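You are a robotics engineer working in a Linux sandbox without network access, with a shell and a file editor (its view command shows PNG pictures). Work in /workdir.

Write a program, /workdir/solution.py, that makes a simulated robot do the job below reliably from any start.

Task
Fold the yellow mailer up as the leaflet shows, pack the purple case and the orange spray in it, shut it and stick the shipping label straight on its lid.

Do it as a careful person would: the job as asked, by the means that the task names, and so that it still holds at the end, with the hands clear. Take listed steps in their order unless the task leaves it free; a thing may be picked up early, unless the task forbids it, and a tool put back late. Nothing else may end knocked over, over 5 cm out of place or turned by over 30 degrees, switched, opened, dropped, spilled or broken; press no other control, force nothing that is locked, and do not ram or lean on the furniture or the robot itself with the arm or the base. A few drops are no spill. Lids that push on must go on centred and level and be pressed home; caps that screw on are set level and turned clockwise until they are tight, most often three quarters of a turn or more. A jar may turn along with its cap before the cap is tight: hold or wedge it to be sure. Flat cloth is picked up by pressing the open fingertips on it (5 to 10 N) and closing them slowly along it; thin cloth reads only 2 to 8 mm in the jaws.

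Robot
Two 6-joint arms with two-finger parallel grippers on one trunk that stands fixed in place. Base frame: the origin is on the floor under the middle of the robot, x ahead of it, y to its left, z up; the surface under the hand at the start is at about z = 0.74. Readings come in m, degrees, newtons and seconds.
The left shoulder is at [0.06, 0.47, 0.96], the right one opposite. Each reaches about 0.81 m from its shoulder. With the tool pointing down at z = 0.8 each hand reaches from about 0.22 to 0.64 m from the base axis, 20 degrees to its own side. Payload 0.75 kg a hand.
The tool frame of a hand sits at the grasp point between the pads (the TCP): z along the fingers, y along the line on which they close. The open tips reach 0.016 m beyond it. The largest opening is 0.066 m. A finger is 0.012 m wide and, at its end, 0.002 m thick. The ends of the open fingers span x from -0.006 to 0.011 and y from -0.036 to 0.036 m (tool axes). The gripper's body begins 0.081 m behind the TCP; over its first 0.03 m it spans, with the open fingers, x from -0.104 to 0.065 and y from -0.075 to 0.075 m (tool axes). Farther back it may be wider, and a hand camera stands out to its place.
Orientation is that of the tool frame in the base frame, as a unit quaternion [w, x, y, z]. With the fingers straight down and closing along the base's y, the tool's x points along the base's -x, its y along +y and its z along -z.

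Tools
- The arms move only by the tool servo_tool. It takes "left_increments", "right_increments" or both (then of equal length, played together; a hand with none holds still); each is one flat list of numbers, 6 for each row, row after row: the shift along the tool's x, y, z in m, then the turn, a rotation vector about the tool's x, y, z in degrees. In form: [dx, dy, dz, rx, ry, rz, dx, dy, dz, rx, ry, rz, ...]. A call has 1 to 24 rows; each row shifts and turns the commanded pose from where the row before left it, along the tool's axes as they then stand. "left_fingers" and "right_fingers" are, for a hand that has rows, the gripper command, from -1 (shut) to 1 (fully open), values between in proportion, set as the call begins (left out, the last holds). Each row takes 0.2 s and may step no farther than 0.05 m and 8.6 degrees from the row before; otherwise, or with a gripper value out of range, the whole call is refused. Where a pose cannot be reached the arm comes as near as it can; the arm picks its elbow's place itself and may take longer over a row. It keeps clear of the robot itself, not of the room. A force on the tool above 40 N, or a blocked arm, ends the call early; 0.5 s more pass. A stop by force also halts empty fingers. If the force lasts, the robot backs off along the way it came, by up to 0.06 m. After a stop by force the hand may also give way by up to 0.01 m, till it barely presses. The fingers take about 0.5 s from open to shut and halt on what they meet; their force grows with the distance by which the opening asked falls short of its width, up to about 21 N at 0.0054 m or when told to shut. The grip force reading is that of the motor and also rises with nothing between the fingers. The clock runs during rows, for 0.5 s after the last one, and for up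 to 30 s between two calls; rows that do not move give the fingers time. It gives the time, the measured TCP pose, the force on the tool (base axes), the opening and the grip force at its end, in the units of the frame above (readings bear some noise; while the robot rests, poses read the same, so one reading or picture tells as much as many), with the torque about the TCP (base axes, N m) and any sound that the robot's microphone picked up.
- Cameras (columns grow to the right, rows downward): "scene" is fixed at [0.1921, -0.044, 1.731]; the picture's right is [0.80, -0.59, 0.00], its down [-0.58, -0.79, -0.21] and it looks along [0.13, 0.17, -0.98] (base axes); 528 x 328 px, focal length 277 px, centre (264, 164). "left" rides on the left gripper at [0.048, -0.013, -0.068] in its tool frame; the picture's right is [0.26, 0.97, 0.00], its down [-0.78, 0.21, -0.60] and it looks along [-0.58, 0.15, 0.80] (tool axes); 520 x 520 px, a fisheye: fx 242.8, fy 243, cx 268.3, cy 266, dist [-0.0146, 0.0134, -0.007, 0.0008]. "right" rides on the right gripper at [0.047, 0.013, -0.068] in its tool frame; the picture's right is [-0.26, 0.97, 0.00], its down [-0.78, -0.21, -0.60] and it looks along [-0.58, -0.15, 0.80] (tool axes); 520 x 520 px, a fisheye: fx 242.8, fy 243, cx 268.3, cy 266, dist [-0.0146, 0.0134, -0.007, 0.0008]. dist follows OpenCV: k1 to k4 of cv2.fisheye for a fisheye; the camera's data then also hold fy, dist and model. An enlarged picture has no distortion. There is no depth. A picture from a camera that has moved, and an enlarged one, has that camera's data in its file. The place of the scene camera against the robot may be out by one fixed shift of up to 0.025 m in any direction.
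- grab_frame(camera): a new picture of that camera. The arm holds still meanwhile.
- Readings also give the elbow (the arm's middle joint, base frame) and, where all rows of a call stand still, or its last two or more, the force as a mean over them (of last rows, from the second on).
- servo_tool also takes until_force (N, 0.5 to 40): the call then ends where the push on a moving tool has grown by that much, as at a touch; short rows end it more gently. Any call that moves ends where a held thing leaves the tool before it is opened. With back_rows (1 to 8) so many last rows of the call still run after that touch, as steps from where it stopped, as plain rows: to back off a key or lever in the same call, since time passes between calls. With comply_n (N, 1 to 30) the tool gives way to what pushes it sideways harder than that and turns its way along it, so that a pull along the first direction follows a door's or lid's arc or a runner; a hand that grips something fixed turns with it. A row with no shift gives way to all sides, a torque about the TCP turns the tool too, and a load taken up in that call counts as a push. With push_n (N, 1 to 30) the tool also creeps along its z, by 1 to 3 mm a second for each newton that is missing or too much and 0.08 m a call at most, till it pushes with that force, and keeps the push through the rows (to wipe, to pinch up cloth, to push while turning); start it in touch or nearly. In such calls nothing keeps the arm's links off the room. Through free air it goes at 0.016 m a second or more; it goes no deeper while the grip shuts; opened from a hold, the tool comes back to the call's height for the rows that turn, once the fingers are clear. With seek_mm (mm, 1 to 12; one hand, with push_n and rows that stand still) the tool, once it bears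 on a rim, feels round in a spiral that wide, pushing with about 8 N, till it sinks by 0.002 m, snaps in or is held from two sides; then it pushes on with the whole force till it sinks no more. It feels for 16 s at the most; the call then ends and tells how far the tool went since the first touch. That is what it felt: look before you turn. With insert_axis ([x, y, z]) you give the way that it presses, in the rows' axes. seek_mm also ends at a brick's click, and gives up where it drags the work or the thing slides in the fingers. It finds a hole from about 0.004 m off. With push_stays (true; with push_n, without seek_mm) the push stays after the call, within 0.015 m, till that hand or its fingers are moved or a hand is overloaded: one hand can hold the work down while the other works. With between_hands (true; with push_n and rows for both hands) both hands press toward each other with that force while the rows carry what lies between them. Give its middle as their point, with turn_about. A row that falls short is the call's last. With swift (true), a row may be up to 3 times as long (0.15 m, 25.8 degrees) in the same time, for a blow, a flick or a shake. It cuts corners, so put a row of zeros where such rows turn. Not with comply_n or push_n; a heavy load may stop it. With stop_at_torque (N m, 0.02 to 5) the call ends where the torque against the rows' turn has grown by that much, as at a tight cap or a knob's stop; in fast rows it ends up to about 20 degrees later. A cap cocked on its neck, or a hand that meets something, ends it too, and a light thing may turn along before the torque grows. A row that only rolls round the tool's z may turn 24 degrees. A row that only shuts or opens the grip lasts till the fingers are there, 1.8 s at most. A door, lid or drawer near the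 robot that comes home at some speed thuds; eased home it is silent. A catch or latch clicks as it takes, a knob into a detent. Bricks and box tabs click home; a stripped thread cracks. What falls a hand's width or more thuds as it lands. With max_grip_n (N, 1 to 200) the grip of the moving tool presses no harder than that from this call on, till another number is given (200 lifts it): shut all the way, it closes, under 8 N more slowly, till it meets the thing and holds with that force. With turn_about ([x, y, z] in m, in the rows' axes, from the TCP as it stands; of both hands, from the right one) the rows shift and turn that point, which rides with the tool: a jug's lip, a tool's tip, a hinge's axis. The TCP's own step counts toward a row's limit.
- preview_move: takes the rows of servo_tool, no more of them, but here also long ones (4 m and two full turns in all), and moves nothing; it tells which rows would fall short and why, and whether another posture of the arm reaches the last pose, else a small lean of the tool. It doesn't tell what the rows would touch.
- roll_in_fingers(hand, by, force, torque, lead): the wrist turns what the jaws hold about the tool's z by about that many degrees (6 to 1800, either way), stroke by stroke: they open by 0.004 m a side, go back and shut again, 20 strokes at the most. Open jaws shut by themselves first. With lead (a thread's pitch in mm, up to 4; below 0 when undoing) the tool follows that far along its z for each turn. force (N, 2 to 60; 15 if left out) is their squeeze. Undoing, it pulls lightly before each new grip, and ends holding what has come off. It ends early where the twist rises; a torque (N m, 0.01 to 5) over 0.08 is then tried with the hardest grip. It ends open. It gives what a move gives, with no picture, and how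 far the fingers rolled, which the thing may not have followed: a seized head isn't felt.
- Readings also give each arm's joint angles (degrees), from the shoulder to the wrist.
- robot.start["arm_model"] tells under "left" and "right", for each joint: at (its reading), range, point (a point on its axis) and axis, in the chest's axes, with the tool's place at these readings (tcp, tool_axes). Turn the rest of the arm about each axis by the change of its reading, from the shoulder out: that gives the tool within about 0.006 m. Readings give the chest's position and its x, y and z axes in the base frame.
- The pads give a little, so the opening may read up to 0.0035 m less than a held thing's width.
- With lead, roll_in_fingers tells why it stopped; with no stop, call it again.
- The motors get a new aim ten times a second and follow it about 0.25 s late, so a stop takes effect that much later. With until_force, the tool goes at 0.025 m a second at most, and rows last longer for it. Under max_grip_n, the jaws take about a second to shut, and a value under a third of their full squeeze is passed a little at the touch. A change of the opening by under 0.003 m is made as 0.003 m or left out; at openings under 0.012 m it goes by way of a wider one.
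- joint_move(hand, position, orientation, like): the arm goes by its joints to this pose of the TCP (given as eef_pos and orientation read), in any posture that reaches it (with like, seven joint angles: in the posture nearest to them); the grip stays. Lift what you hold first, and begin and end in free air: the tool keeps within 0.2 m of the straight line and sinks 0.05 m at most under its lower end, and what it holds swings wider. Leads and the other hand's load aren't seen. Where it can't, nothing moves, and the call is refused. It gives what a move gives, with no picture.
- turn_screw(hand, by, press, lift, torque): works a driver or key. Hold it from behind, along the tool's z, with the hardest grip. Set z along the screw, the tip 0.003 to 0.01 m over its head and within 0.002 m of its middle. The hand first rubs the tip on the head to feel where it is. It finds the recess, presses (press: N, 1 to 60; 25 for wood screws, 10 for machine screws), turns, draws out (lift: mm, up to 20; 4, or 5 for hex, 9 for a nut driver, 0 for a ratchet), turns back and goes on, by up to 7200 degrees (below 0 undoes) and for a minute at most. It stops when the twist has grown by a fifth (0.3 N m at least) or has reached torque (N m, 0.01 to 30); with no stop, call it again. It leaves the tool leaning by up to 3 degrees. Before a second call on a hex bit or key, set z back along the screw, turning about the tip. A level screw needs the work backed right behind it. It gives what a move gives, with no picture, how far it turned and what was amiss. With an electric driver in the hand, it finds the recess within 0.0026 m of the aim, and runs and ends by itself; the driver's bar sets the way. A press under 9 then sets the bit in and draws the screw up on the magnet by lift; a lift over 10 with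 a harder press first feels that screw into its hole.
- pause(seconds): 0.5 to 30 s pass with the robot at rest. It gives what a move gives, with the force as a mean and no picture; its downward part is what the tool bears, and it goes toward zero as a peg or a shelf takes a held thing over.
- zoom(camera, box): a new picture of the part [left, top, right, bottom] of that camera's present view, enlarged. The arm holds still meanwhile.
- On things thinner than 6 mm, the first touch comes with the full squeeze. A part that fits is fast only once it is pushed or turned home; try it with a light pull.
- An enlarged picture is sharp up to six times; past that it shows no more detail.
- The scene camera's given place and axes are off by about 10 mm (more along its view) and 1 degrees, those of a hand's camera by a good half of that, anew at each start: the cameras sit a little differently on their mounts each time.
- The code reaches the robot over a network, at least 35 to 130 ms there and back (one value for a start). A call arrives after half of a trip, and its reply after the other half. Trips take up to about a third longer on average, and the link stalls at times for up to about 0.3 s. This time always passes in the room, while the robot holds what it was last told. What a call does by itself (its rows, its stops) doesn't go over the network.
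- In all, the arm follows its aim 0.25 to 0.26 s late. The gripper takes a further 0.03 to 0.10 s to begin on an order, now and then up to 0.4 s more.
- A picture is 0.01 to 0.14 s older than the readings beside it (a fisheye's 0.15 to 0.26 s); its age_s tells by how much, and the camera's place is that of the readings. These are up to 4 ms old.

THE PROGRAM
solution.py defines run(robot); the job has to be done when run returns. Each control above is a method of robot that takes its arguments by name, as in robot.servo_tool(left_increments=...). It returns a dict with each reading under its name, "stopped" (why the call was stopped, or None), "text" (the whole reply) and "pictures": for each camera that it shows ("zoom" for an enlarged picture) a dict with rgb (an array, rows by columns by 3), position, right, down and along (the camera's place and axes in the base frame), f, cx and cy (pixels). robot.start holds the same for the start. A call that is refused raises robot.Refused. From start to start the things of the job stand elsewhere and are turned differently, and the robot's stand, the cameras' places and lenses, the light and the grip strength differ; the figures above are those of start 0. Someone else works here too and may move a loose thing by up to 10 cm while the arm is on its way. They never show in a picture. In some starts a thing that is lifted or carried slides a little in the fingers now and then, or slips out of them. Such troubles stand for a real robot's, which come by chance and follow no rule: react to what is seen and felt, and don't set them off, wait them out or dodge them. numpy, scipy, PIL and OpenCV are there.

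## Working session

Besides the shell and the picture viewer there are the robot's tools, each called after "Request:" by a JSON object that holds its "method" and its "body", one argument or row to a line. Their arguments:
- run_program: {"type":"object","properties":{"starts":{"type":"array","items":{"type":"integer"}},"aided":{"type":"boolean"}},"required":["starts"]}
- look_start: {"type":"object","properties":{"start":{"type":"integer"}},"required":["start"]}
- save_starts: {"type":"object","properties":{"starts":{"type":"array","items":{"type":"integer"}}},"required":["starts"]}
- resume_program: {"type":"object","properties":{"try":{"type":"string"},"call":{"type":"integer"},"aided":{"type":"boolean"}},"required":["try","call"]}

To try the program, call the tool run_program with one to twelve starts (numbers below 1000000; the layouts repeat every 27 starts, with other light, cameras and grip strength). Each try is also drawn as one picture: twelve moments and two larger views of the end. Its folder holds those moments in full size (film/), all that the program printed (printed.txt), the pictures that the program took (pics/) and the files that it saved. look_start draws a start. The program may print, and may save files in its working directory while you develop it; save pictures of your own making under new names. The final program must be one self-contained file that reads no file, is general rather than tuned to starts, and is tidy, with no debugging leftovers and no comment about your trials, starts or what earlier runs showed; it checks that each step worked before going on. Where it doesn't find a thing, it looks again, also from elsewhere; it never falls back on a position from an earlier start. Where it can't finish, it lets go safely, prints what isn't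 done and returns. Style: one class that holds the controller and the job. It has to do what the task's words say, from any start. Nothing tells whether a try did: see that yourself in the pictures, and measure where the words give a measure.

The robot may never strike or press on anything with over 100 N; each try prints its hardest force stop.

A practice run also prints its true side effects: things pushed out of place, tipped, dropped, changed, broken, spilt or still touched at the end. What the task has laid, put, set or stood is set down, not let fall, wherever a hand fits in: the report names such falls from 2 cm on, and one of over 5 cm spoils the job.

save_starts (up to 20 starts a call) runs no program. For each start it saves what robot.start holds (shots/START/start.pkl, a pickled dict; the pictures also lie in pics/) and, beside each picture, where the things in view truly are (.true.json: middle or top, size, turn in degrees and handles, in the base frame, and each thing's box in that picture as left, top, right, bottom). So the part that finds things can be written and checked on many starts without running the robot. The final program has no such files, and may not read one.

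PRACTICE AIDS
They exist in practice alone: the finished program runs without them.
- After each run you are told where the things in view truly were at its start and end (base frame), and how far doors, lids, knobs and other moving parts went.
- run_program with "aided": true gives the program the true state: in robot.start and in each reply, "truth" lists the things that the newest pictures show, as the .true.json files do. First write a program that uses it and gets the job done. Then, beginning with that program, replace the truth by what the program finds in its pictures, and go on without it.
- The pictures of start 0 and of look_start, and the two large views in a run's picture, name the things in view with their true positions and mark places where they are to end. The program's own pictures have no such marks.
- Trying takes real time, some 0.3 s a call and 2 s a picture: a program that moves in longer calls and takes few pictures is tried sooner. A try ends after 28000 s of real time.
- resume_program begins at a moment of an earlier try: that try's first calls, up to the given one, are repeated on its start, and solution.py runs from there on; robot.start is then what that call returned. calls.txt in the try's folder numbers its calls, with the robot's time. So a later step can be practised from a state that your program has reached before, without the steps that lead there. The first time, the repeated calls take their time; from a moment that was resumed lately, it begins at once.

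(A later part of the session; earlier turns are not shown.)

```bash
cd /workdir && ls && cat lib3.py && cat e.py && cat b.sh
```

```text
__pycache__
b.sh
cal0.pkl
dry.py
e.py
geo.py
kin.py
lib0.py
lib1.py
lib2.py
lib3.py
pics
pv.py
runs
shots
solution.py
start0
tmp
tools.py
vis.py
import json, pickle, os, sys
sys.path.insert(0,'/workdir'); import geo
np.set_printoptions(precision=4,suppress=True,linewidth=200)
TIP=np.array([0,0,.017])
def aim(az,pitch,roll=0): return rz(az)@ry(pitch)@rx(roll)@R0
def down(az,tx=0,ty=0):
    "mount toward az; fingers point down and by tx, ty degrees toward +x, +y"
    return rot([ty,-tx,0])@aim(az,90)
def sind(a): return np.sin(np.radians(a))
def cosd(a): return np.cos(np.radians(a))
class C:
    def __init__(s,robot,cal='/workdir/cal0.pkl',resume=None):
        s.robot=robot; s.r=robot.start; s.log=[]; s.n=0; s.cal=pickle.load(open(cal,'rb')); s.dry=type(robot).__name__=='Dry'
        s.qc={h:ik(h,*s.read(h),joints(s.r,h)) for h in SH}; s.op={h:.066 for h in SH}
        s.qd=dict(s.qc); s.dir={h:np.zeros(6) for h in SH}; s.trim={h:(np.array([[.17,0,0,0,0],[.9,.07,-.22,-.14,0],[.38,.03,0,-.1,0],[.2,0,-.3,-.2,0],[.12,.2,.12,-.5,0],[.2,0,.25,0,0]]),np.array([np.diag(np.square(v)) for v in [[.07,0,.07,0,.1],[.2,.03,.25,.04,.1],[.12,.03,.15,.08,.1],[.1,.1,.3,.3,.1],[.08,.1,.12,.2,.1],[.1,0,.3,0,.1]]])) for h in SH}
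        s.M0=np.array([.3,.076]); s.M=s.M0.copy(); s.yaw=0; s.A={}; s.ims=[]; s.seen={}; s.bM=s.M.copy(); s.byaw=0; s.things={}
        if resume:
            l=[l for l in pickle.load(open(f'/workdir/runs/{resume[0]}/log.pkl','rb')) if l['n']==resume[1]][0]
            s.n=l['n']; s.qc,s.qd,s.dir,s.trim,s.op,s.M,s.yaw,s.A,s.bM,s.byaw,s.things=l['state']
    def state(s): return (dict(s.qc),dict(s.qd),dict(s.dir),dict(s.trim),dict(s.op),s.M,s.yaw,dict(s.A),s.bM,s.byaw,dict(s.things))
    def anchor(s): s.bM=s.M.copy(); s.byaw=s.yaw
    def at(s,P,R,y=0,*k,x=3.5):
        "box millimetres (z over the board) -> waypoint; y = offset of the touching point along the tool's y"
        Z=rz(s.byaw); R=Z@R; return (np.array([*s.bM,.748])+Z@np.array(P,float)*1e-3-R@[x*1e-3,y*1e-3,0],R,*k)
    def read(s,h): return np.array(s.r[h+'_eef_pos']),qmat(s.r[h+'_orientation'])
    def true(s,h,q):
        a=s.cal[h]; p,R=fk(h,q+a[0]); B=rot(a[2,3:]); R=B@R
        return SH[h]+B@(p-SH[h])+a[2,:3]*1e-3+R@TIP,R
    def solve(s,h,p,R,near):
        a=s.cal[h]; B=rot(a[2,3:]); q=ik(h,SH[h]+B.T@(p-R@TIP-a[2,:3]*1e-3-SH[h]),B.T@R,near+a[0])
        if q is None or (q-a[0]<LO+2).any() or (q-a[0]>HI-2).any(): raise RuntimeError(f'unreachable {h} {p} {q}')
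        return q-a[0]
    def q(s,h): return ik(h,*s.read(h),joints(s.r,h))
    def now(s,h): return s.true(h,s.q(h))
    def want(s,h): return s.true(h,s.qd[h])
    def feat(s,h,q,d):
        g=grav(h,q)-[0,6.5,3.6,0,0,0]; return np.c_[d,d*np.where([0,1,1,0,0,0],g,abs(g)),np.ones(6),g,np.ones(6)]
    def lead(s,h,q,d): return (s.feat(h,q,d)*s.trim[h][0]).sum(1)*(not s.dry)
    def learn(s,h,moved):
        W,P=s.trim[h]; W=W.copy(); P=P.copy(); q=s.q(h); F=s.feat(h,q,s.dir[h]); keep=np.exp(-moved/25)
        for j in range(6):
            A=np.diag([1,1,1,1,keep]); W[j]=A@W[j]; P[j]=A@P[j]@A; P[j][4,4]+=(1-keep**2)*.15**2+.03**2
            if abs(s.dir[h][j])<1: continue
            k=P[j]@F[j]/(F[j]@P[j]@F[j]+[.13,.15,.18,.4,.2,.4][j]**2); W[j]+=k*np.clip(s.qc[h][j]-q[j]-F[j]@W[j],-.8,.8); P[j]-=np.outer(k,F[j]@P[j])
        s.trim[h]=(W,P)
    def plan(s,h,way,step,ang):
        p,R=s.want(h); q=s.qd[h]; out=[]
        for el in way:
            if len(el)==3:
                near=q if el[2] is None else np.array([0,0,90,*el[2]]); g=s.solve(h,np.array(el[0],float),el[1],near); q0=q
                path=[fk(h,q0+(g-q0)*t) for t in np.linspace(0,1,21)]
                n=int(np.ceil(20*max(max(np.linalg.norm(a[0]-b[0])/step,np.linalg.norm(rvec(a[1].T@b[1]))/ang) for a,b in zip(path,path[1:]))))
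                n=max(n,int(abs(g-q0).max()/10)+1)
                out+=[q0+(g-q0)*i/n for i in range(1,n+1)]; q=g; p,R=s.true(h,q); continue
            P,Q=el
            P=p if P is None else np.array(P,float); Q=R if Q is None else Q
            w=rvec(R.T@Q); n=int(max(1,np.ceil(np.linalg.norm(P-p)/step-1e-6),np.ceil(np.linalg.norm(w)/ang-1e-6)))
            for i in range(1,n+1): q=s.solve(h,p+(P-p)*i/n,R@rot(w*i/n),q); out.append(q)
            p,R=P,Q
        return out
    def hands(s,q): return {h:geo.hand(h,*s.true(h,q[h]),s.op[h],q[h]) for h in SH}
    def check(s,Q,A):
        out={}; n=len(next(iter(Q.values()))); A0=dict(s.A)
        for i in range(n):
            a={**A0,**{k:A0.get(k,0)+(v-A0.get(k,0))*(i+1)/n for k,v in A.items()}}
            for k,v in geo.clear(s.hands({**s.qd,**{h:v[i] for h,v in Q.items()}}),geo.frames(s.M,s.yaw,a),geo.room(s.M0),.006).items(): k=(k[0],k[1].rstrip('+-'),k[2]); out[k]=min(v,out.get(k,1))
        s.A.update(A); dq={h:np.abs(np.diff([s.qd[h]]+v,axis=0)).max() for h,v in Q.items()}
        print(s.n+1,'J',{h[0]:np.round(v[-1]).astype(int).tolist() for h,v in Q.items()},*[f'dq{h[0]}={v:.0f}' for h,v in dq.items() if v>11],'|',' '.join(f'{k[0]}.{k[1]}/{k[2]}={v*1e3:.0f}' for k,v in out.items() if k not in s.seen or v<s.seen[k]-.002)); s.seen=out
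    def snap(s):
        if s.dry: s.ims.append(geo.draw(s.hands(s.qd),geo.frames(s.M,s.yaw,s.A),geo.room(s.M0),np.array([s.M[0]+.05,s.M[1],.85])))
    def go(s,left=None,right=None,step=.025,ang=6,lf=None,rf=None,free=False,A={},**kw):
        q0=dict(s.qd)
        Q={h:s.plan(h,w,step,ang) for h,w in(('left',left),('right',right)) if w}
        n=max(len(v) for v in Q.values())
        for v in Q.values(): v+=[v[-1]]*(n-len(v))
        for h,f in(('left',lf),('right',rf)):
            if f is not None: s.op[h]=f*1e-3
        if s.dry: s.check(Q,A)
        for i in range(0,n,24):
            a={}
            for h,v in Q.items():
                rows=[]
                for q in v[i:i+24]:
                    s.dir[h]=np.clip(s.dir[h]+(q-s.qd[h])/.15,-1,1); s.qd[h]=q
                    qc=q+s.lead(h,q,s.dir[h]); p,R=fk(h,s.qc[h]); P,W=fk(h,qc); s.qc[h]=qc
                    rows+=[*map(float,R.T@(P-p)),*map(float,rvec(R.T@W))]
                a[h+'_increments']=rows
            if lf is not None: a['left_fingers']=lf/33-1
            if rf is not None: a['right_fingers']=rf/33-1
            s.r=s.robot.servo_tool(**a,**kw); s.note()
            if s.r['stopped']: s.show('STOP'); print('STOP',s.r['stopped']); raise RuntimeError('stop')
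        for h in Q:
            if free is True or (free and h in free): s.learn(h,abs(s.qd[h]-q0[h]).max())
        s.log[-1]['state']=s.state()
        return s.r
    def note(s,**k):
        s.n+=1
        if not s.dry:
            s.live=[geo.NAMES.get(t['name'].replace('yellow mailer ','')) for t in s.r.get('truth',[])]
            for t in s.r.get('truth',[]):
                n=t['name'].replace('yellow mailer ','')
                if n in geo.NAMES: s.A[geo.NAMES[n]]=t['now']
                elif n=='yellow mailer': s.M=np.array(t['centre'][:2]); s.yaw=(t['yaw']+180)%180-90; s.tilt=t['tilt']
                s.things[n]=t
        s.log.append(dict(n=s.n,state=s.state(),r={k:v for k,v in s.r.items() if k!='pictures'},**k))
    def show(s,tag='',hands='lr'):
        if s.dry: return
        o=f'{s.n} {tag}'
        for h in SH:
            if h[0] in hands:
                p,R=s.now(h); q,Q=s.want(h); o+=f' {h[0]} err{np.round((p-q)*1e3,1)} F{np.round(s.r[h+"_ft_force"]).astype(int)} op{s.r[h+"_opening"]*1e3:.1f}'
        print(o,'M',np.round((s.M-s.M0)*1e3).astype(int),s.yaw,getattr(s,'tilt',0),' '.join(f'{k}={v:.0f}'+'?'*(k not in s.live) for k,v in s.A.items() if abs(v)>1.5),*[l for l in s.r['text'].split('\n') if 'sound' in l or 'click' in l or 'hear' in l])
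    def pic(s,cam,box=None):
        s.r=s.robot.grab_frame(camera=cam) if box is None else s.robot.zoom(camera=cam,box=box) 
        pic=s.r['pictures'][cam if box is None else 'zoom']
        if 'left_eef_pos' not in s.r: s.r={**s.log[-1]['r'],**s.r} if s.log else {**s.robot.start,**s.r}
        s.note(pic=pic,cam=cam); return pic
    def save(s):
        pickle.dump(s.log,open('log.pkl','wb'))
        if s.ims: geo.cv2.imwrite('/workdir/tmp/a.png',np.vstack(s.ims)[...,::-1])
def run(robot):
    c=C(robot,resume=globals().get('RESUME'))
    try: main(c)
    except RuntimeError as e: print('ERR',e)
    finally: c.save()
BOX=[190,110,370,250]
RESUME=('019_start0',17)
def main(c):
    at=c.at; H=aim(80,50,0)
    def arc(a,r=205,y=52,h=33): return at((59+r*cosd(a),y,r*sind(a)),ry(-min(a,80,170-.7*a))@aim(-90,0,-90),h)
    c.go(left=[arc(b) for b in(100,90,80,70,60)],step=.02,A=dict(B=60)); c.go(left=[arc(60,h=2)],lf=4); c.go(left=[arc(60,h=0)]*4,lf=0); c.show('grip','l')
    for t in(-15,-30,-45,0):
        c.go(left=[at((59+178*cosd(60)+27*cosd(60+t),52,178*sind(60)+27*sind(60+t)),ry(-60-t)@aim(-90,0,-90))]); c.show(f'tuck {t}','l')
    c.go(left=[(None,None)]*4,lf=66); c.go(left=[arc(45,h=20),arc(45,y=150,h=20)]); c.show('free','l'); c.A['B']=40
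    c.go(right=[at((-35,-55,20),H),at((30,-20,20),H),at((30,-20,-8),H)],step=.015); c.anchor(); c.show('H')
    W=down(90,8,0)
    c.go(left=[at((0,150,170),down(0),0,(0,60,-30)),at((-130,45,70),W,33,None)],free=True); c.go(left=[at((-130,45,10),W,33)],free=True,step=.01); c.show()
    c.go(left=[at((-130,45,-1),W,33)],step=.004); c.snap(); c.go(left=[at((-116,45,-1),W,33)],step=.004); c.show('push')
    for a in(8,20,35,50,62):
        c.go(left=[at((-59-57*cosd(a),45,58*sind(a)),W,33)],step=.004,A=dict(F=a)); c.show('lift','l')
    c.snap()
    c.go(left=[at((-130,45,60),W,33)],step=.01,A=dict(F=35)); c.show('rel','l'); c.pic('left'); c.show('rel','l')
cd /workdir; cat kin.py lib3.py e.py > solution.py; python3 dry.py
```

```bash
cd /workdir && cat kin.py && cat geo.py && cat vis.py
```

```text
import numpy as np
from scipy.spatial.transform import Rotation as Rot
DOWN=np.array([[-1,0,0],[0,1,0],[0,0,-1.]])
R0=np.array([[0,0,1],[0,1,0],[-1,0,0.]])
SH={'left':np.array([.06,.47,.96]),'right':np.array([.06,-.47,.96])}
SG={'left':np.array([-1,1,1,-1,1,-1.]),'right':np.ones(6)}
LO=np.array([-175,-104,2,-175,-105,-175.]);HI=np.array([175,70,178,175,126,175.])
TOOL=.1997
def rx(a): c,s=np.cos(np.radians(a)),np.sin(np.radians(a)); return np.array([[1,0,0],[0,c,-s],[0,s,c]])
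def ry(a): c,s=np.cos(np.radians(a)),np.sin(np.radians(a)); return np.array([[c,0,s],[0,1,0],[-s,0,c]])
def rz(a): c,s=np.cos(np.radians(a)),np.sin(np.radians(a)); return np.array([[c,-s,0],[s,c,0],[0,0,1]])
def rot(v): return Rot.from_rotvec(np.radians(np.asarray(v,float))).as_matrix()
def rvec(R): return np.degrees(Rot.from_matrix(R).as_rotvec())
def qmat(q): return Rot.from_quat([q[1],q[2],q[3],q[0]]).as_matrix()
def frame(z,y):
    z=np.array(z,float);z/=np.linalg.norm(z);y=np.array(y,float);y-=z*(y@z);y/=np.linalg.norm(y)
    return np.c_[np.cross(y,z),y,z]
def fk(h,q,all=False):
    A=rz(q[0])@ry(q[1]); e=SH[h]+A@[.06,0,.3]; B=A@ry(q[2]-90); w=e+B@[.3,0,0]
    R=B@rx(q[3])@ry(q[4])@rx(q[5])@R0; p=w+TOOL*R[:,2]
    return (p,R,e,w) if all else (p,R)
def ik(h,p,R,near=None):
    w=np.asarray(p)-TOOL*R[:,2]-SH[h]; az=np.degrees(np.arctan2(w[1],w[0])); r=np.hypot(w[0],w[1]); d=np.linalg.norm(w)
    a=np.hypot(.06,.3); b=.3; off=np.degrees(np.arctan2(.06,.3))
    if d>a+b-1e-4: return None
    bend=np.degrees(np.arccos((d*d-a*a-b*b)/(2*a*b))); 
    q2=np.degrees(np.arctan2(r,w[2])-np.arccos((a*a+d*d-b*b)/(2*a*d)))-off; q3=bend+off
    M=(rz(az)@ry(q2+q3-90)).T@R@R0.T
    q5=np.degrees(np.arccos(np.clip(M[0,0],-1,1))); q4=np.degrees(np.arctan2(M[1,0],-M[2,0])); q6=np.degrees(np.arctan2(M[0,1],M[0,2]))
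    wr=lambda x:(x+180)%360-180
    s=[np.array([az,q2,q3,q4,q5,q6]),np.array([az,q2,q3,wr(q4+180),-q5,wr(q6+180)])]
    if near is None: return s[0]
    return min(s,key=lambda q:np.abs(q-near).sum())
def joints(r,h): return np.delete(np.array(r[h+'_joint angles'],float),2)*SG[h]
def axes(h,q):
    A=rz(q[0]); B=A@ry(q[1]+q[2]-90); C=B@rx(q[3]); p,R,e,w=fk(h,q,True)
    return np.array([[0,0,1],A[:,1],A[:,1],B[:,0],C[:,1],R[:,2]]),np.array([SH[h],SH[h],e,w,w,w])
def jac(h,q,p):
    ax,pt=axes(h,q); return np.c_[np.cross(ax,p-pt),ax].T
def grav(h,q):
    p,R,e,w=fk(h,q,True); ax,pt=axes(h,q); t=np.zeros(6)
    for m,c,n in[(.8,SH[h]+(e-SH[h])*.68,2),(.73,e+(w-e)*.62,3),(.95,w+R[:,2]*.105-R[:,0]*.013,6)]:
        t[:n]+=(ax[:n]*np.cross(c-pt[:n],[0,0,-9.81*m])).sum(1)
    return t
"offline geometry: articulated blank, grippers, room; clearances and drawing (dev only)"
import numpy as np, cv2
from kin import *
def mir(P,sx,sy): return [(x*sx,y*sy) for x,y in P]
def sym(P): return P+[(x,-y) for x,y in P[::-1]]
EAR=[(62.1,85),(119.9,85),(118.1,115.2),(103.8,140),(66,140),(62.1,135.6)]
WING=[(124.8,77),(125.9,85.9),(129.8,94.6),(136.4,103.7),(146.7,113.7),(160.9,124),(173,131.1),(211.3,131.2),(230.6,77)]
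# name: parent, pivot, axis, polygon
PAN={'floor':(None,(0,0),(0,0),sym([(-59,88),(59,88)])),
 'F':('floor',(-59,0),(0,1),sym([(-111.4,.1),(-112.8,5.2),(-116.7,9.2),(-122.1,10.8),(-122.2,85.3),(-59,85.3)])),
 'B':('floor',(59,0),(0,-1),sym([(59,85.3),(122,85.3)])),
 'lid':('B',(122,0),(0,-1),sym([(122,77.8),(237,77.8)])),
 'tuck':('lid',(237,0),(0,-1),sym([(237,72.7),(271.9,72.7),(280.3,71),(287.5,66.2),(292.2,59.1),(293.9,50.7)]))}
for n,s in(('L',1),('R',-1)):
    PAN[n+'fe']=('F',(0,85*s),(s,0),mir(EAR,-1,s)); PAN[n+'be']=('B',(0,85*s),(s,0),mir(EAR,1,s)); PAN[n+'w']=('lid',(0,77*s),(s,0),mir(WING,1,s))
    PAN[n+'o']=('floor',(0,88*s),(s,0),mir([(-60.7,88),(60.7,88),(60.7,151),(-60.7,151)],1,s))
    PAN[n+'t']=(n+'o',(0,151*s),(s,0),mir([(-56.4,151),(56.4,151),(56.4,158),(-56.4,158)],1,s))
    PAN[n+'i']=(n+'t',(0,158*s),(s,0),mir([(-56.4,158),(56.4,158),(53.4,219.3),(43.5,219.3),(40.5,222.2),(21.5,222.2),(18.5,219.3),(-18.5,219.3),(-21.5,222.2),(-40.5,222.2),(-43.5,219.3),(-53.4,219.3)],1,s))
NAMES={'front wall':'F','back wall':'B','lid':'lid','tuck flap':'tuck'}
for n,s in(('L','left '),('R','right ')): NAMES.update({s+'front ear':n+'fe',s+'back ear':n+'be',s+'lid wing':n+'w',s+'outer wall':n+'o',s+'wall top':n+'t',s+'inner wall':n+'i'})
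def frames(M,yaw,A):
    "flat coordinates (m, z=0 mid card) -> world"
    T={'floor':(rz(yaw),np.array([M[0],M[1],.7495]))}
    for n,(par,pv,ax,_) in PAN.items():
        if par:
            R,t=T[par]; Q=rot(np.array([*ax,0])*A.get(n,0)); p=np.array([*pv,0])*1e-3; T[n]=(R@Q,t+R@(p-Q@p))
    return T
def polysdf(P,G):
    P=np.array(P,float)*1e-3; a=P[None]; b=np.roll(P,-1,0)[None]; g=G[:,None,:2]; e=b-a
    t=np.clip(((g-a)*e).sum(-1)/(e*e).sum(-1),0,1); d=np.linalg.norm(g-a-e*t[...,None],axis=-1).min(1)
    cr=((a[...,1]>g[...,1])!=(b[...,1]>g[...,1]))&(g[...,0]<a[...,0]+(g[...,1]-a[...,1])*e[...,0]/np.where(e[...,1]==0,1e-9,e[...,1]))
    d=np.where(cr.sum(1)%2,-d,d); z=abs(G[:,2])-.0015
    return np.minimum(np.maximum(d,z),0)+np.hypot(np.maximum(d,0),np.maximum(z,0))
def boxsdf(lo,hi,G):
    d=np.maximum(np.array(lo)-G,G-np.array(hi)); return np.minimum(d.max(1),0)+np.linalg.norm(np.maximum(d,0),axis=1)
SEC=[(0,-2,9,0,2),(-8,-5,10.5,0,4.5),(-50,-20.5,18,4.4,23),(-68,-27,27,6,25),(-90,-27,27,7,26)]
def ring(x0,x1,y0,y1,z,st):
    nx,ny=int((x1-x0)/st)+2,int((y1-y0)/st)+2
    return [(x,y,z) for x in np.linspace(x0,x1,nx) for y in(y0,y1)]+[(x,y,z) for y in np.linspace(y0,y1,ny) for x in(x0,x1)]
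S_=np.array(SEC[::-1],float)
FING=np.array([p for z in[*np.arange(0,-90,-2.)] for p in ring(*[np.interp(z,S_[:,0],S_[:,k]) for k in(1,2,3,4)],z,4 if z>-20 else 9)])*1e-3
def blocks(h): 
    c=-13 if h=='left' else 13
    return {'rail':((-19,-76,-117),(19,76,-88)),'cam':((36,c-14,-112),(65,c+14,-84)),'mount':((-116,-24,-158),(-40,24,-108)),'body':((-40,-38,-150),(38,38,-100)),'wrist':((-33,-33,-250),(33,33,-150))}
def surf(lo,hi,st=8):
    g=np.stack(np.meshgrid(*[np.linspace(a,b,int((b-a)/st)+2) for a,b in zip(lo,hi)],indexing='ij'),-1).reshape(-1,3)
    return g[((g==lo)|(g==hi)).any(1)]*1e-3
BODY={h:{k:surf(*v) for k,v in blocks(h).items()} for h in SH}
def hand(h,p,R,op,q=None):
    P={'f+':FING+[0,op/2,0],'f-':(FING+[0,op/2,0])*[1,-1,1],**BODY[h]}; P={k:p+v@R.T for k,v in P.items()}
    if q is not None:
        _,_,e,w=fk(h,q,True); u=(w-e)/.3; n=frame(u,[0,0,1])
        P['arm']=np.array([e+u*t+.035*(n[:,0]*np.cos(a)+n[:,1]*np.sin(a)) for t in np.linspace(0,.3,20) for a in np.arange(0,6.28,.6)])
    return P
def room(M0):
    x,y=M0[:2]
    return {'platform':((-.3,-.62,.79),(.162,.62,.833)),'board':((x-.133,y-.39,.6),(x+.317,y+.39,.748)),'feeder':((x+.094,y-.372,.7),(x+.212,y-.252,.823)),'label':((x+.07,y-.337,.8225),(x+.15,y-.287,.8235)),'table':((.1,-.6,.6),(1,.7,.74)),**{f'leaflet{i}':((x+.35+i*.015,y-.2,.7),(x+.6,y+.22,.745+i*.013)) for i in range(0,8)}}
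from scipy.spatial import cKDTree
def clear(H,T,Rm,lim=.012):
    "H: hand -> parts; returns {(hand,part,obstacle):distance} for all below lim"
    out={}
    for h,P in H.items():
        for k,G in P.items():
            lo,hi=G.min(0)-lim,G.max(0)+lim
            for n,b in Rm.items():
                if (lo<b[1]).all() and (hi>b[0]).all(): out[h[0],k,n]=boxsdf(*b,G).min()
            for n,(R,t) in T.items():
                L=(G-t)@R; poly=np.array(PAN[n][3])*1e-3; m=(abs(L[:,2])<lim+.002)&(L[:,:2]>poly.min(0)-lim).all(1)&(L[:,:2]<poly.max(0)+lim).all(1)
                if m.any(): out[h[0],k,n]=polysdf(PAN[n][3],L[m]).min()
    if len(H)==2:
        for k,G in H['left'].items():
            for j,Q in H['right'].items():
                if (G.min(0)-.03<Q.max(0)).all() and (G.max(0)+.03>Q.min(0)).all(): out['l',k,'r '+j]=cKDTree(Q).query(G[::2],distance_upper_bound=.03)[0].min()-.012
    return {k:v for k,v in out.items() if v<lim}
def draw(H,T,Rm,c,views=((180,89.9),(0,0),(90,0),(40,30)),size=380,span=.6):
    ims=[]
    for az,el in views:
        W=rz(az)@ry(el); d,r,u=W[:,0],-W[:,1],W[:,2]
        if el>80: r,u=np.array([0,-1,0]),np.array([1,0,0])
        im=np.full((size,size,3),255,np.uint8); px=lambda G:np.round(np.c_[(G-c)@r,-(G-c)@u]*size/span+size/2).astype(np.int32); it=[]
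        for n,(lo,hi) in Rm.items():
            G=np.array([[x,y,z] for x in(lo[0],hi[0]) for y in(lo[1],hi[1]) for z in(max(lo[2],.74),hi[2])]); cv2.polylines(im,[cv2.convexHull(px(G))],True,(90,160,90))
        for n,(R,t) in T.items():
            G=np.c_[np.array(PAN[n][3])*1e-3,np.zeros(len(PAN[n][3]))]@R.T+t; it.append((G.mean(0)@d,px(G),(235,190,50) if R[:,2]@d<0 else (200,140,30)))
        for h,P in H.items():
            for k,G in P.items(): it.append((G.mean(0)@d,cv2.convexHull(px(G)),(120,130,200) if h=='left' else (200,120,120)))
        for _,P,col in sorted(it,key=lambda a:-a[0]):
            o=im.copy(); cv2.fillPoly(o,[P],col); im=cv2.addWeighted(o,.7,im,.3,0); cv2.polylines(im,[P],True,(40,40,40))
        ims.append(im)
    return np.hstack(ims)
import numpy as np, json, cv2
from PIL import Image
def load(path):
    path=path.rsplit('.',1)[0] if path.endswith(('.png','.json')) else path
    d=json.load(open(path+'.json')); d={k:(np.array(v) if isinstance(v,list) else v) for k,v in d.items()}
    d['rgb']=np.array(Image.open(path+'.png').convert('RGB')); return d
def camR(c):
    R=np.c_[c['right'],c['down'],c['along']]; u,_,v=np.linalg.svd(R); return u@v
def proj(c,P,pos=None,R=None):
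    R=camR(c) if R is None else R; pos=c['position'] if pos is None else pos
    q=(np.asarray(P,float)-pos)@R
    if c.get('model')=='fisheye':
        r=np.hypot(q[...,0],q[...,1])+1e-12; t=np.arctan2(r,q[...,2]); k=c['dist']
        td=t*(1+k[0]*t**2+k[1]*t**4+k[2]*t**6+k[3]*t**8)
        return np.stack([c['cx']+c['f']*td*q[...,0]/r,c['cy']+c['fy']*td*q[...,1]/r],-1)
    return np.stack([c['cx']+c['f']*q[...,0]/q[...,2],c['cy']+c['f']*q[...,1]/q[...,2]],-1)
def rectify(c,x0,x1,y0,y1,z,res,**k):
    xs=np.arange(x1,x0,-res); ys=np.arange(y1,y0,-res)
    X,Y=np.meshgrid(xs,ys,indexing='ij'); uv=proj(c,np.stack([X,Y,np.full_like(X,z)],-1),**k).astype(np.float32)
    return cv2.remap(c['rgb'],uv[...,0],uv[...,1],cv2.INTER_CUBIC),(uv[...,0]>1)&(uv[...,1]>1)&(uv[...,0]<c['rgb'].shape[1]-2)&(uv[...,1]<c['rgb'].shape[0]-2)
from scipy.optimize import least_squares
from scipy.spatial.transform import Rotation as Rot
from scipy.ndimage import map_coordinates
def rays(c,uv):
    x=(uv[...,0]-c['cx'])/c['f']; y=(uv[...,1]-c['cy'])/c.get('fy',c['f'])
    if c.get('model')=='fisheye':
        td=np.hypot(x,y)+1e-12; t=td.copy(); k=c['dist']
        for _ in range(5): t=td/(1+k[0]*t**2+k[1]*t**4+k[2]*t**6+k[3]*t**8)
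        return np.stack([np.sin(t)*x/td,np.sin(t)*y/td,np.cos(t)],-1)
    d=np.stack([x,y,np.ones_like(x)],-1); return d/np.linalg.norm(d,axis=-1,keepdims=True)
HALF=[(-111.4,0),(-112.8,5.2),(-116.7,9.2),(-122.1,10.8),(-122.2,85.3),(-119.9,85.3),(-118.1,115.2),(-103.8,140),(-66,140),(-62.1,135.6),(-62.1,86),(-59.7,86),(-60.8,95.6),(-60.7,152.3),(-56.4,152.4),(-53.4,219.3),(-43.5,219.3),(-40.5,222.2),(-21.5,222.2),(-18.5,219.3),(18.5,219.3),(21.5,222.2),(40.5,222.2),(43.5,219.3),(53.4,219.3),(56.4,152.4),(60.7,152.3),(60.8,95.6),(59.7,86),(62.1,86),(62.1,135.6),(66,140),(103.8,140),(118.1,115.2),(119.9,85.3),(122.9,85.3),(122.9,77.8),(124.8,77.8),(125.9,85.9),(129.8,94.6),(136.4,103.7),(146.7,113.7),(160.9,124),(173,131.1),(211.3,131.2),(230.6,77.8),(237.7,77.8),(237.7,72.7),(271.9,72.7),(280.3,71),(287.5,66.2),(292.2,59.1),(293.9,50.7)]
OUT=np.array(HALF+[(x,-y) for x,y in HALF[::-1][:-1]])
def sdf():
    k=4; im=np.zeros((600*k,600*k),np.uint8)
    P=lambda q:np.round((np.array(q)[:,::-1]+[300,220])*k*16).astype(np.int32)
    cv2.fillPoly(im,[P(OUT)],1,shift=4)
    for a in(1,-1):
        for b in(1,-1): cv2.fillPoly(im,[P([(a*18.9,b*79.4),(a*43.3,b*79.4),(a*43.3,b*84.1),(a*18.9,b*84.1)])],0,shift=4)
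    d=(cv2.distanceTransform(1-im,cv2.DIST_L2,5)-cv2.distanceTransform(im,cv2.DIST_L2,5))/k
    return lambda G:map_coordinates(d,[(G[:,0]*1e3+220)*k,(G[:,1]*1e3+300)*k],order=1,mode='nearest')*1e-3
SDF=sdf()
def edges(c):
    g=cv2.GaussianBlur(c['rgb'].astype(np.float32),(0,0),.8); R,G,B=g[...,0],g[...,1],g[...,2]
    yel=(R>G*1.03)&(B<.55*G)&(R>70); grn=(G>R*1.15)&(G>B*1.05)&(G>25)
    Y=R-B; gx=cv2.Sobel(Y,cv2.CV_32F,1,0)/8; gy=cv2.Sobel(Y,cv2.CV_32F,0,1)/8; m=np.hypot(gx,gy)
    v,u=np.nonzero(m>8); n=np.c_[gx[v,u],gy[v,u]]/m[v,u,None]; p=np.c_[u,v].astype(float)
    at=lambda I,q,o=1:map_coordinates(I,q[:,::-1].T,order=o,mode='nearest')
    a,b,m0=at(m,p-n),at(m,p+n),m[v,u]
    ok=(m0>=a)&(m0>b)&at(yel,p+3*n,0)&at(grn,p-3*n,0)
    t=.5*(a-b)/(a-2*m0+b-1e-9)
    return (p+n*t[:,None])[ok]
def fitflat(c,M,uv=None):
    uv=edges(c) if uv is None else uv; d=rays(c,uv); R0=camR(c); p0=c['position']
    def res(a):
        R=Rot.from_rotvec(a[:3]).as_matrix()@R0; p=p0+a[3:]*.2; w=d@R.T; t=(.751-p[2])/np.minimum(w[:,2],-.05)
        return np.r_[SDF(p+w*t[:,None]-M)/t*243*np.sqrt(np.minimum(-w[:,2],1).clip(.05)),a*10]
    a=np.zeros(6)
    for s in(10,4,1.5,.6): r=least_squares(res,a,loss='cauchy',f_scale=s,x_scale=.01,diff_step=None,jac=lambda a:np.stack([(res(a+e)-res(a-e))/2e-3 for e in np.eye(6)*1e-3],1),max_nfev=25); a=r.x
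    e=res(a)[:-6]
    return p0+a[3:]*.2,Rot.from_rotvec(a[:3]).as_matrix()@R0,(abs(e)<1).mean(),len(e),np.median(abs(e))
```

View /workdir/start0/pics/000_scene.png

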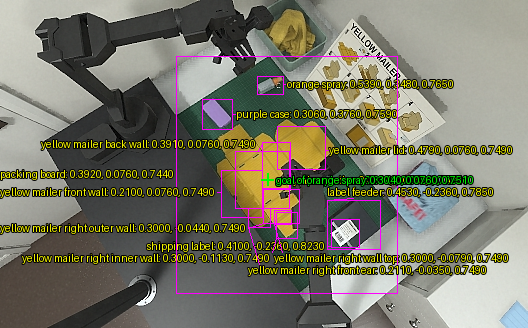

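```bash
cd /workdir && ls tmp runs pics | head -120; cat dry.py pv.py tools.py; cat tmp/e019.py; cat shots/0/pics/000_scene.true.json | head -c 7000
```

```text
pics:

runs:
003_start0
004_start1
005_start24
006_start0
007_start0
008_start0
009_start0
010_start0
011_start0
012_start0
013_start0
014_start0
015_start0
016_start0
017_start0
018_start0
019_start0
020_start0
021_start0

tmp:
a.png
b.png
blank.png
cal.py
cal2.py
cal3.py
e019.py
fric.py
grip.py
log.pkl
outline.py
sc0.png
sc1.png
sc2.png
"dry run of solution.py with a perfect stand-in robot: catches crashes and unreachable poses"
import sys,pickle,numpy as np,os
from kin import *
class Dry:
    class Refused(Exception): pass
    def __init__(s,start): s.start=start; s.r=dict(start); s.q={h:joints(start,h) for h in SH}; s.P={h:(np.array(start[h+'_eef_pos']),qmat(start[h+'_orientation'])) for h in SH}
    def servo_tool(s,**a):
        r=dict(s.r)
        for h in SH:
            p,R=s.P[h]
            for row in np.reshape(a.get(h+'_increments',[]),(-1,6)):
                if np.linalg.norm(row[:3])>.05 or np.linalg.norm(row[3:])>8.6: print('REFUSED',h,row)
                p=p+R@row[:3]; R=R@rot(row[3:]); s.q[h]=ik(h,p,R,s.q[h])
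            s.P[h]=(p,R); x=Rot.from_matrix(R).as_quat()
            r[h+'_eef_pos']=list(p); r[h+'_orientation']=[x[3],*x[:3]]; r[h+'_joint angles']=list(np.insert(s.q[h]*SG[h],2,0))
        s.r=r; return r
    def grab_frame(s,camera): return {**s.r,'pictures':s.pics}
    def zoom(s,camera,box): return {**s.r,'pictures':{'zoom':s.pics[camera]}}
    def pause(s,seconds): return s.r
if __name__=='__main__':
    g={}; exec(open('solution.py').read(),g); st=pickle.load(open(f'shots/{sys.argv[1] if len(sys.argv)>1 else 0}/start.pkl','rb')); pics=st['pictures']
    if g.get('RESUME'):
        st=[l for l in pickle.load(open(f"runs/{g['RESUME'][0]}/log.pkl",'rb')) if l['n']==g['RESUME'][1]][0]['r']; st['pictures']=pics
    d=Dry(st); d.pics=pics; os.chdir('tmp'); g['run'](d)
"montage of the pictures in the last run's log: pv.py [run] [cols] [scale] [indices]"
import sys,pickle,glob,numpy as np
from PIL import Image,ImageDraw
run=sorted(glob.glob('runs/*'))[-1] if len(sys.argv)<2 or sys.argv[1]=='-' else glob.glob(f'runs/{sys.argv[1]}_*')[0]
L=[l for l in pickle.load(open(run+'/log.pkl','rb')) if 'pic' in l]
cols=int(sys.argv[2]) if len(sys.argv)>2 else 3; sc=float(sys.argv[3]) if len(sys.argv)>3 else 1
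if len(sys.argv)>4: L=eval('[l for i,l in enumerate(L) for n,cam in [(l["n"],l["cam"])] if '+sys.argv[4]+']')
ims=[Image.fromarray(l['pic']['rgb']) for l in L]
w=int(528*sc); rows=[ims[i:i+cols] for i in range(0,len(ims),cols)]; hs=[int(max(i.height for i in r)*sc) for r in rows]
W=Image.new('RGB',(w*cols,sum(hs))); D=ImageDraw.Draw(W)
for k,(i,l) in enumerate(zip(ims,L)):
    o=((k%cols)*w,sum(hs[:k//cols])); W.paste(i.resize((int(i.width*sc),int(i.height*sc)),Image.LANCZOS),o); D.text((o[0]+3,o[1]+3),str(l['n']),fill=(255,0,0),font_size=16)
W.save('tmp/a.png'); print(run,W.size)
from PIL import Image
import sys,glob
def montage(files,out,cols=3,scale=1.0):
    ims=[Image.open(f).convert('RGB') for f in files]
    w=int(max(i.width for i in ims)*scale); h=int(max(i.height for i in ims)*scale)
    rows=(len(ims)+cols-1)//cols
    W=Image.new('RGB',(w*cols,h*rows))
    for k,i in enumerate(ims):
        W.paste(i.resize((int(i.width*scale),int(i.height*scale)),Image.LANCZOS),((k%cols)*w,(k//cols)*h))
    W.save(out)
if __name__=='__main__':
    montage(sys.argv[4:],sys.argv[1],int(sys.argv[2]),float(sys.argv[3]))
def main(c):
    at=c.at; H=aim(80,50,0); W=aim(-70,40,-90); L=aim(-60,75,0); Q=aim(70,55,0)
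    c.go(left=[at((138,122,60),L,0,(0,30,0),x=9)],right=[((.3,-.15,.98),DOWN),at((138,-122,60),Q,0,(0,0,0),x=9)],rf=0,lf=0,free=True); c.show()
    c.go(left=[at((138,122,8),L,x=9)],right=[at((138,-122,8),Q,x=9)],step=.01,free=True); c.show()
    c.go(left=[at((138,122,-4),L,x=9)],right=[at((138,-122,-4),Q,x=9)],step=.004); c.show(); c.snap()
    c.go(left=[at((168,122,-4),L,x=9)],right=[at((168,-122,-4),Q,x=9)],step=.006); c.show("drag"); c.go(left=[at((199,122,-4),L,x=9)],right=[at((199,-122,-4),Q,x=9)],step=.006); c.show("drag")
    if c.dry: c.M=c.M+[.044,0]
    c.go(left=[at((193,124,40),L,x=9)],right=[at((193,-124,40),Q,x=9)],step=.01); c.anchor()
    c.go(left=[at((285,100,50),W,33,(-60,40,0))],right=[at((-35,-55,50),H,0,None)],lf=66,free=True); c.show()
    c.go(left=[at((285,90,8),W,33)],right=[at((-35,-55,14),H)],step=.015,free=True); c.show()
    c.go(left=[at((285,85,-5),W,33)],right=[at((-35,-55,-3),H)],step=.004); c.show(); c.snap()
    c.go(left=[at((285,61,-5),W,33)],step=.005); c.show('in','l')
    def arc(a,r=226,y=61,p=40,az=-70,h=33): 
        R=ry(-min(a,80))@aim(az,p,-90); return at((59+r*cosd(a),y,r*sind(a)),R,h)
    c.go(left=[at((285,60,8),W,33)],step=.005,A=dict(B=2)); c.show('lift','l')
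    c.go(left=[arc(12,y=59,p=30,az=-80)],step=.01,A=dict(B=12)); c.show('lift','l')
    c.go(left=[arc(25,r=215,y=55,p=5,az=-90)],step=.01,A=dict(B=25)); c.show('lift','l'); c.snap()
    for a in(45,65,85,107):
        c.go(left=[arc(a-10,r=205,y=52,p=0,az=-90),arc(a,r=205,y=52,p=0,az=-90)],step=.015,A=dict(B=a)); c.show('lift','l')
    c.snap()
    c.go(left=[arc(a,r=205,y=52,p=0,az=-90,h=0),arc(a-17,r=205,y=52,p=0,az=-90,h=0)],step=.015,A=dict(B=90)); c.show('back','l')
    c.go(left=[(None,None)]*20); c.show('wait','l')
    c.pic('scene',BOX); c.show()
{"time_s": 0.0, "things": [{"name": "yellow mailer", "centre": [0.3, 0.076, 0.749], "size": [0.176, 0.118, 0.003], "yaw": -90.0, "tilt": 0, "foot_top_z": [0.748, 0.751], "box": [235, 151, 289, 208]}, {"name": "purple case", "centre": [0.306, 0.376, 0.759], "size": [0.056, 0.112, 0.022], "yaw": -174.0, "tilt": 0, "foot_top_z": [0.748, 0.77], "box": [202, 99, 232, 129]}, {"name": "yellow mailer inside", "top": [0.304, 0.076, 0.751], "size": [0.132, 0.091], "yaw": -90.0}, {"name": "orange spray", "centre": [0.539, 0.348, 0.765], "size": [0.049, 0.102, 0.034], "yaw": -96.0, "tilt": 0, "foot_top_z": [0.748, 0.782], "box": [257, 76, 283, 94]}, {"name": "shipping label", "centre": [0.41, -0.236, 0.823], "size": [0.05, 0.08, 0.0], "yaw": -90.0, "tilt": 0, "foot_top_z": [0.822, 0.824], "box": [331, 219, 359, 247]}, {"name": "yellow mailer right back ear", "centre": [0.389, -0.035, 0.749], "handles": [[0.385, -0.056, 0.749]], "moves": "turns", "axis": [-1.0, 0.0, 0.0], "pivot": [0.391, -0.009, 0.749], "now": 0.0, "shut_open": [90.0, 0.0]}, {"name": "yellow mailer right outer wall", "centre": [0.3, -0.044, 0.749], "moves": "turns", "axis": [-1.0, 0.0, 0.0], "pivot": [0.3, -0.012, 0.749], "now": 0.0, "shut_open": [90.0, 0.0], "box":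 [263, 189, 299, 223]}, {"name": "yellow mailer right wall top", "centre": [0.3, -0.079, 0.749], "moves": "turns", "axis": [-1.0, 0.0, 0.0], "pivot": [0.3, -0.075, 0.749], "now": -0.0, "shut_open": [90.0, 0.0], "box": [274, 210, 291, 224]}, {"name": "yellow mailer right inner wall", "centre": [0.3, -0.113, 0.749], "handles": [[0.3, -0.136, 0.749]], "moves": "turns", "axis": [-1.0, 0.0, 0.0], "pivot": [0.3, -0.082, 0.749], "now": -0.0, "shut_open": [90.0, 0.0], "box": [276, 212, 297, 238]}, {"name": "yellow mailer back wall", "centre": [0.391, 0.076, 0.749], "moves": "turns", "axis": [0.0, -1.0, 0.0], "pivot": [0.359, 0.076, 0.749], "now": -0.0, "shut_open": [90.0, 0.0], "box": [262, 142, 290, 188]}, {"name": "packing board", "centre": [0.392, 0.076, 0.744], "size": [0.78, 0.45, 0.008], "yaw": -90.0, "tilt": 0, "foot_top_z": [0.74, 0.748], "box": [176, 56, 397, 293]}, {"name": "yellow mailer right lid wing", "centre": [0.48, -0.024, 0.749], "handles": [[0.492, -0.047, 0.749]], "moves": "turns", "axis": [-1.0, 0.0, 0.0], "pivot": [0.478, -0.001, 0.749], "now": 0.0, "shut_open": [90.0, 0.0]}, {"name": "yellow mailer right front ear", "centre": [0.211, -0.035, 0.749], "handles": [[0.215, -0.056, 0.749]], "moves": "turns", "axis": [-1.0, 0.0, 0.0], "pivot": [0.209, -0.009, 0.749], "now": -0.0, "shut_open": [90.0, 0.0], "box": [248, 208, 270, 227]}, {"name": "yellow mailer lid", "centre": [0.479, 0.076, 0.749], "moves": "turns", "axis": [0.0, -1.0, 0.0], "pivot": [0.422, 0.076, 0.749], "now": 0.0, "shut_open": [90.0, 0.0], "box": [277, 126, 325, 169]}, {"name": "yellow mailer front wall", "centre": [0.21, 0.076, 0.749], "moves": "turns", "axis": [0.0, 1.0, 0.0], "pivot": [0.241, 0.076, 0.749], "now": 0.0, "shut_open": [90.0, 0.0], "box": [221, 170, 262, 217]}, {"name": "label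 feeder", "centre": [0.453, -0.236, 0.785], "size": [0.12, 0.118, 0.075], "yaw": -90.0, "tilt": 0, "foot_top_z": [0.748, 0.823], "box": [327, 200, 380, 249]}]}
```

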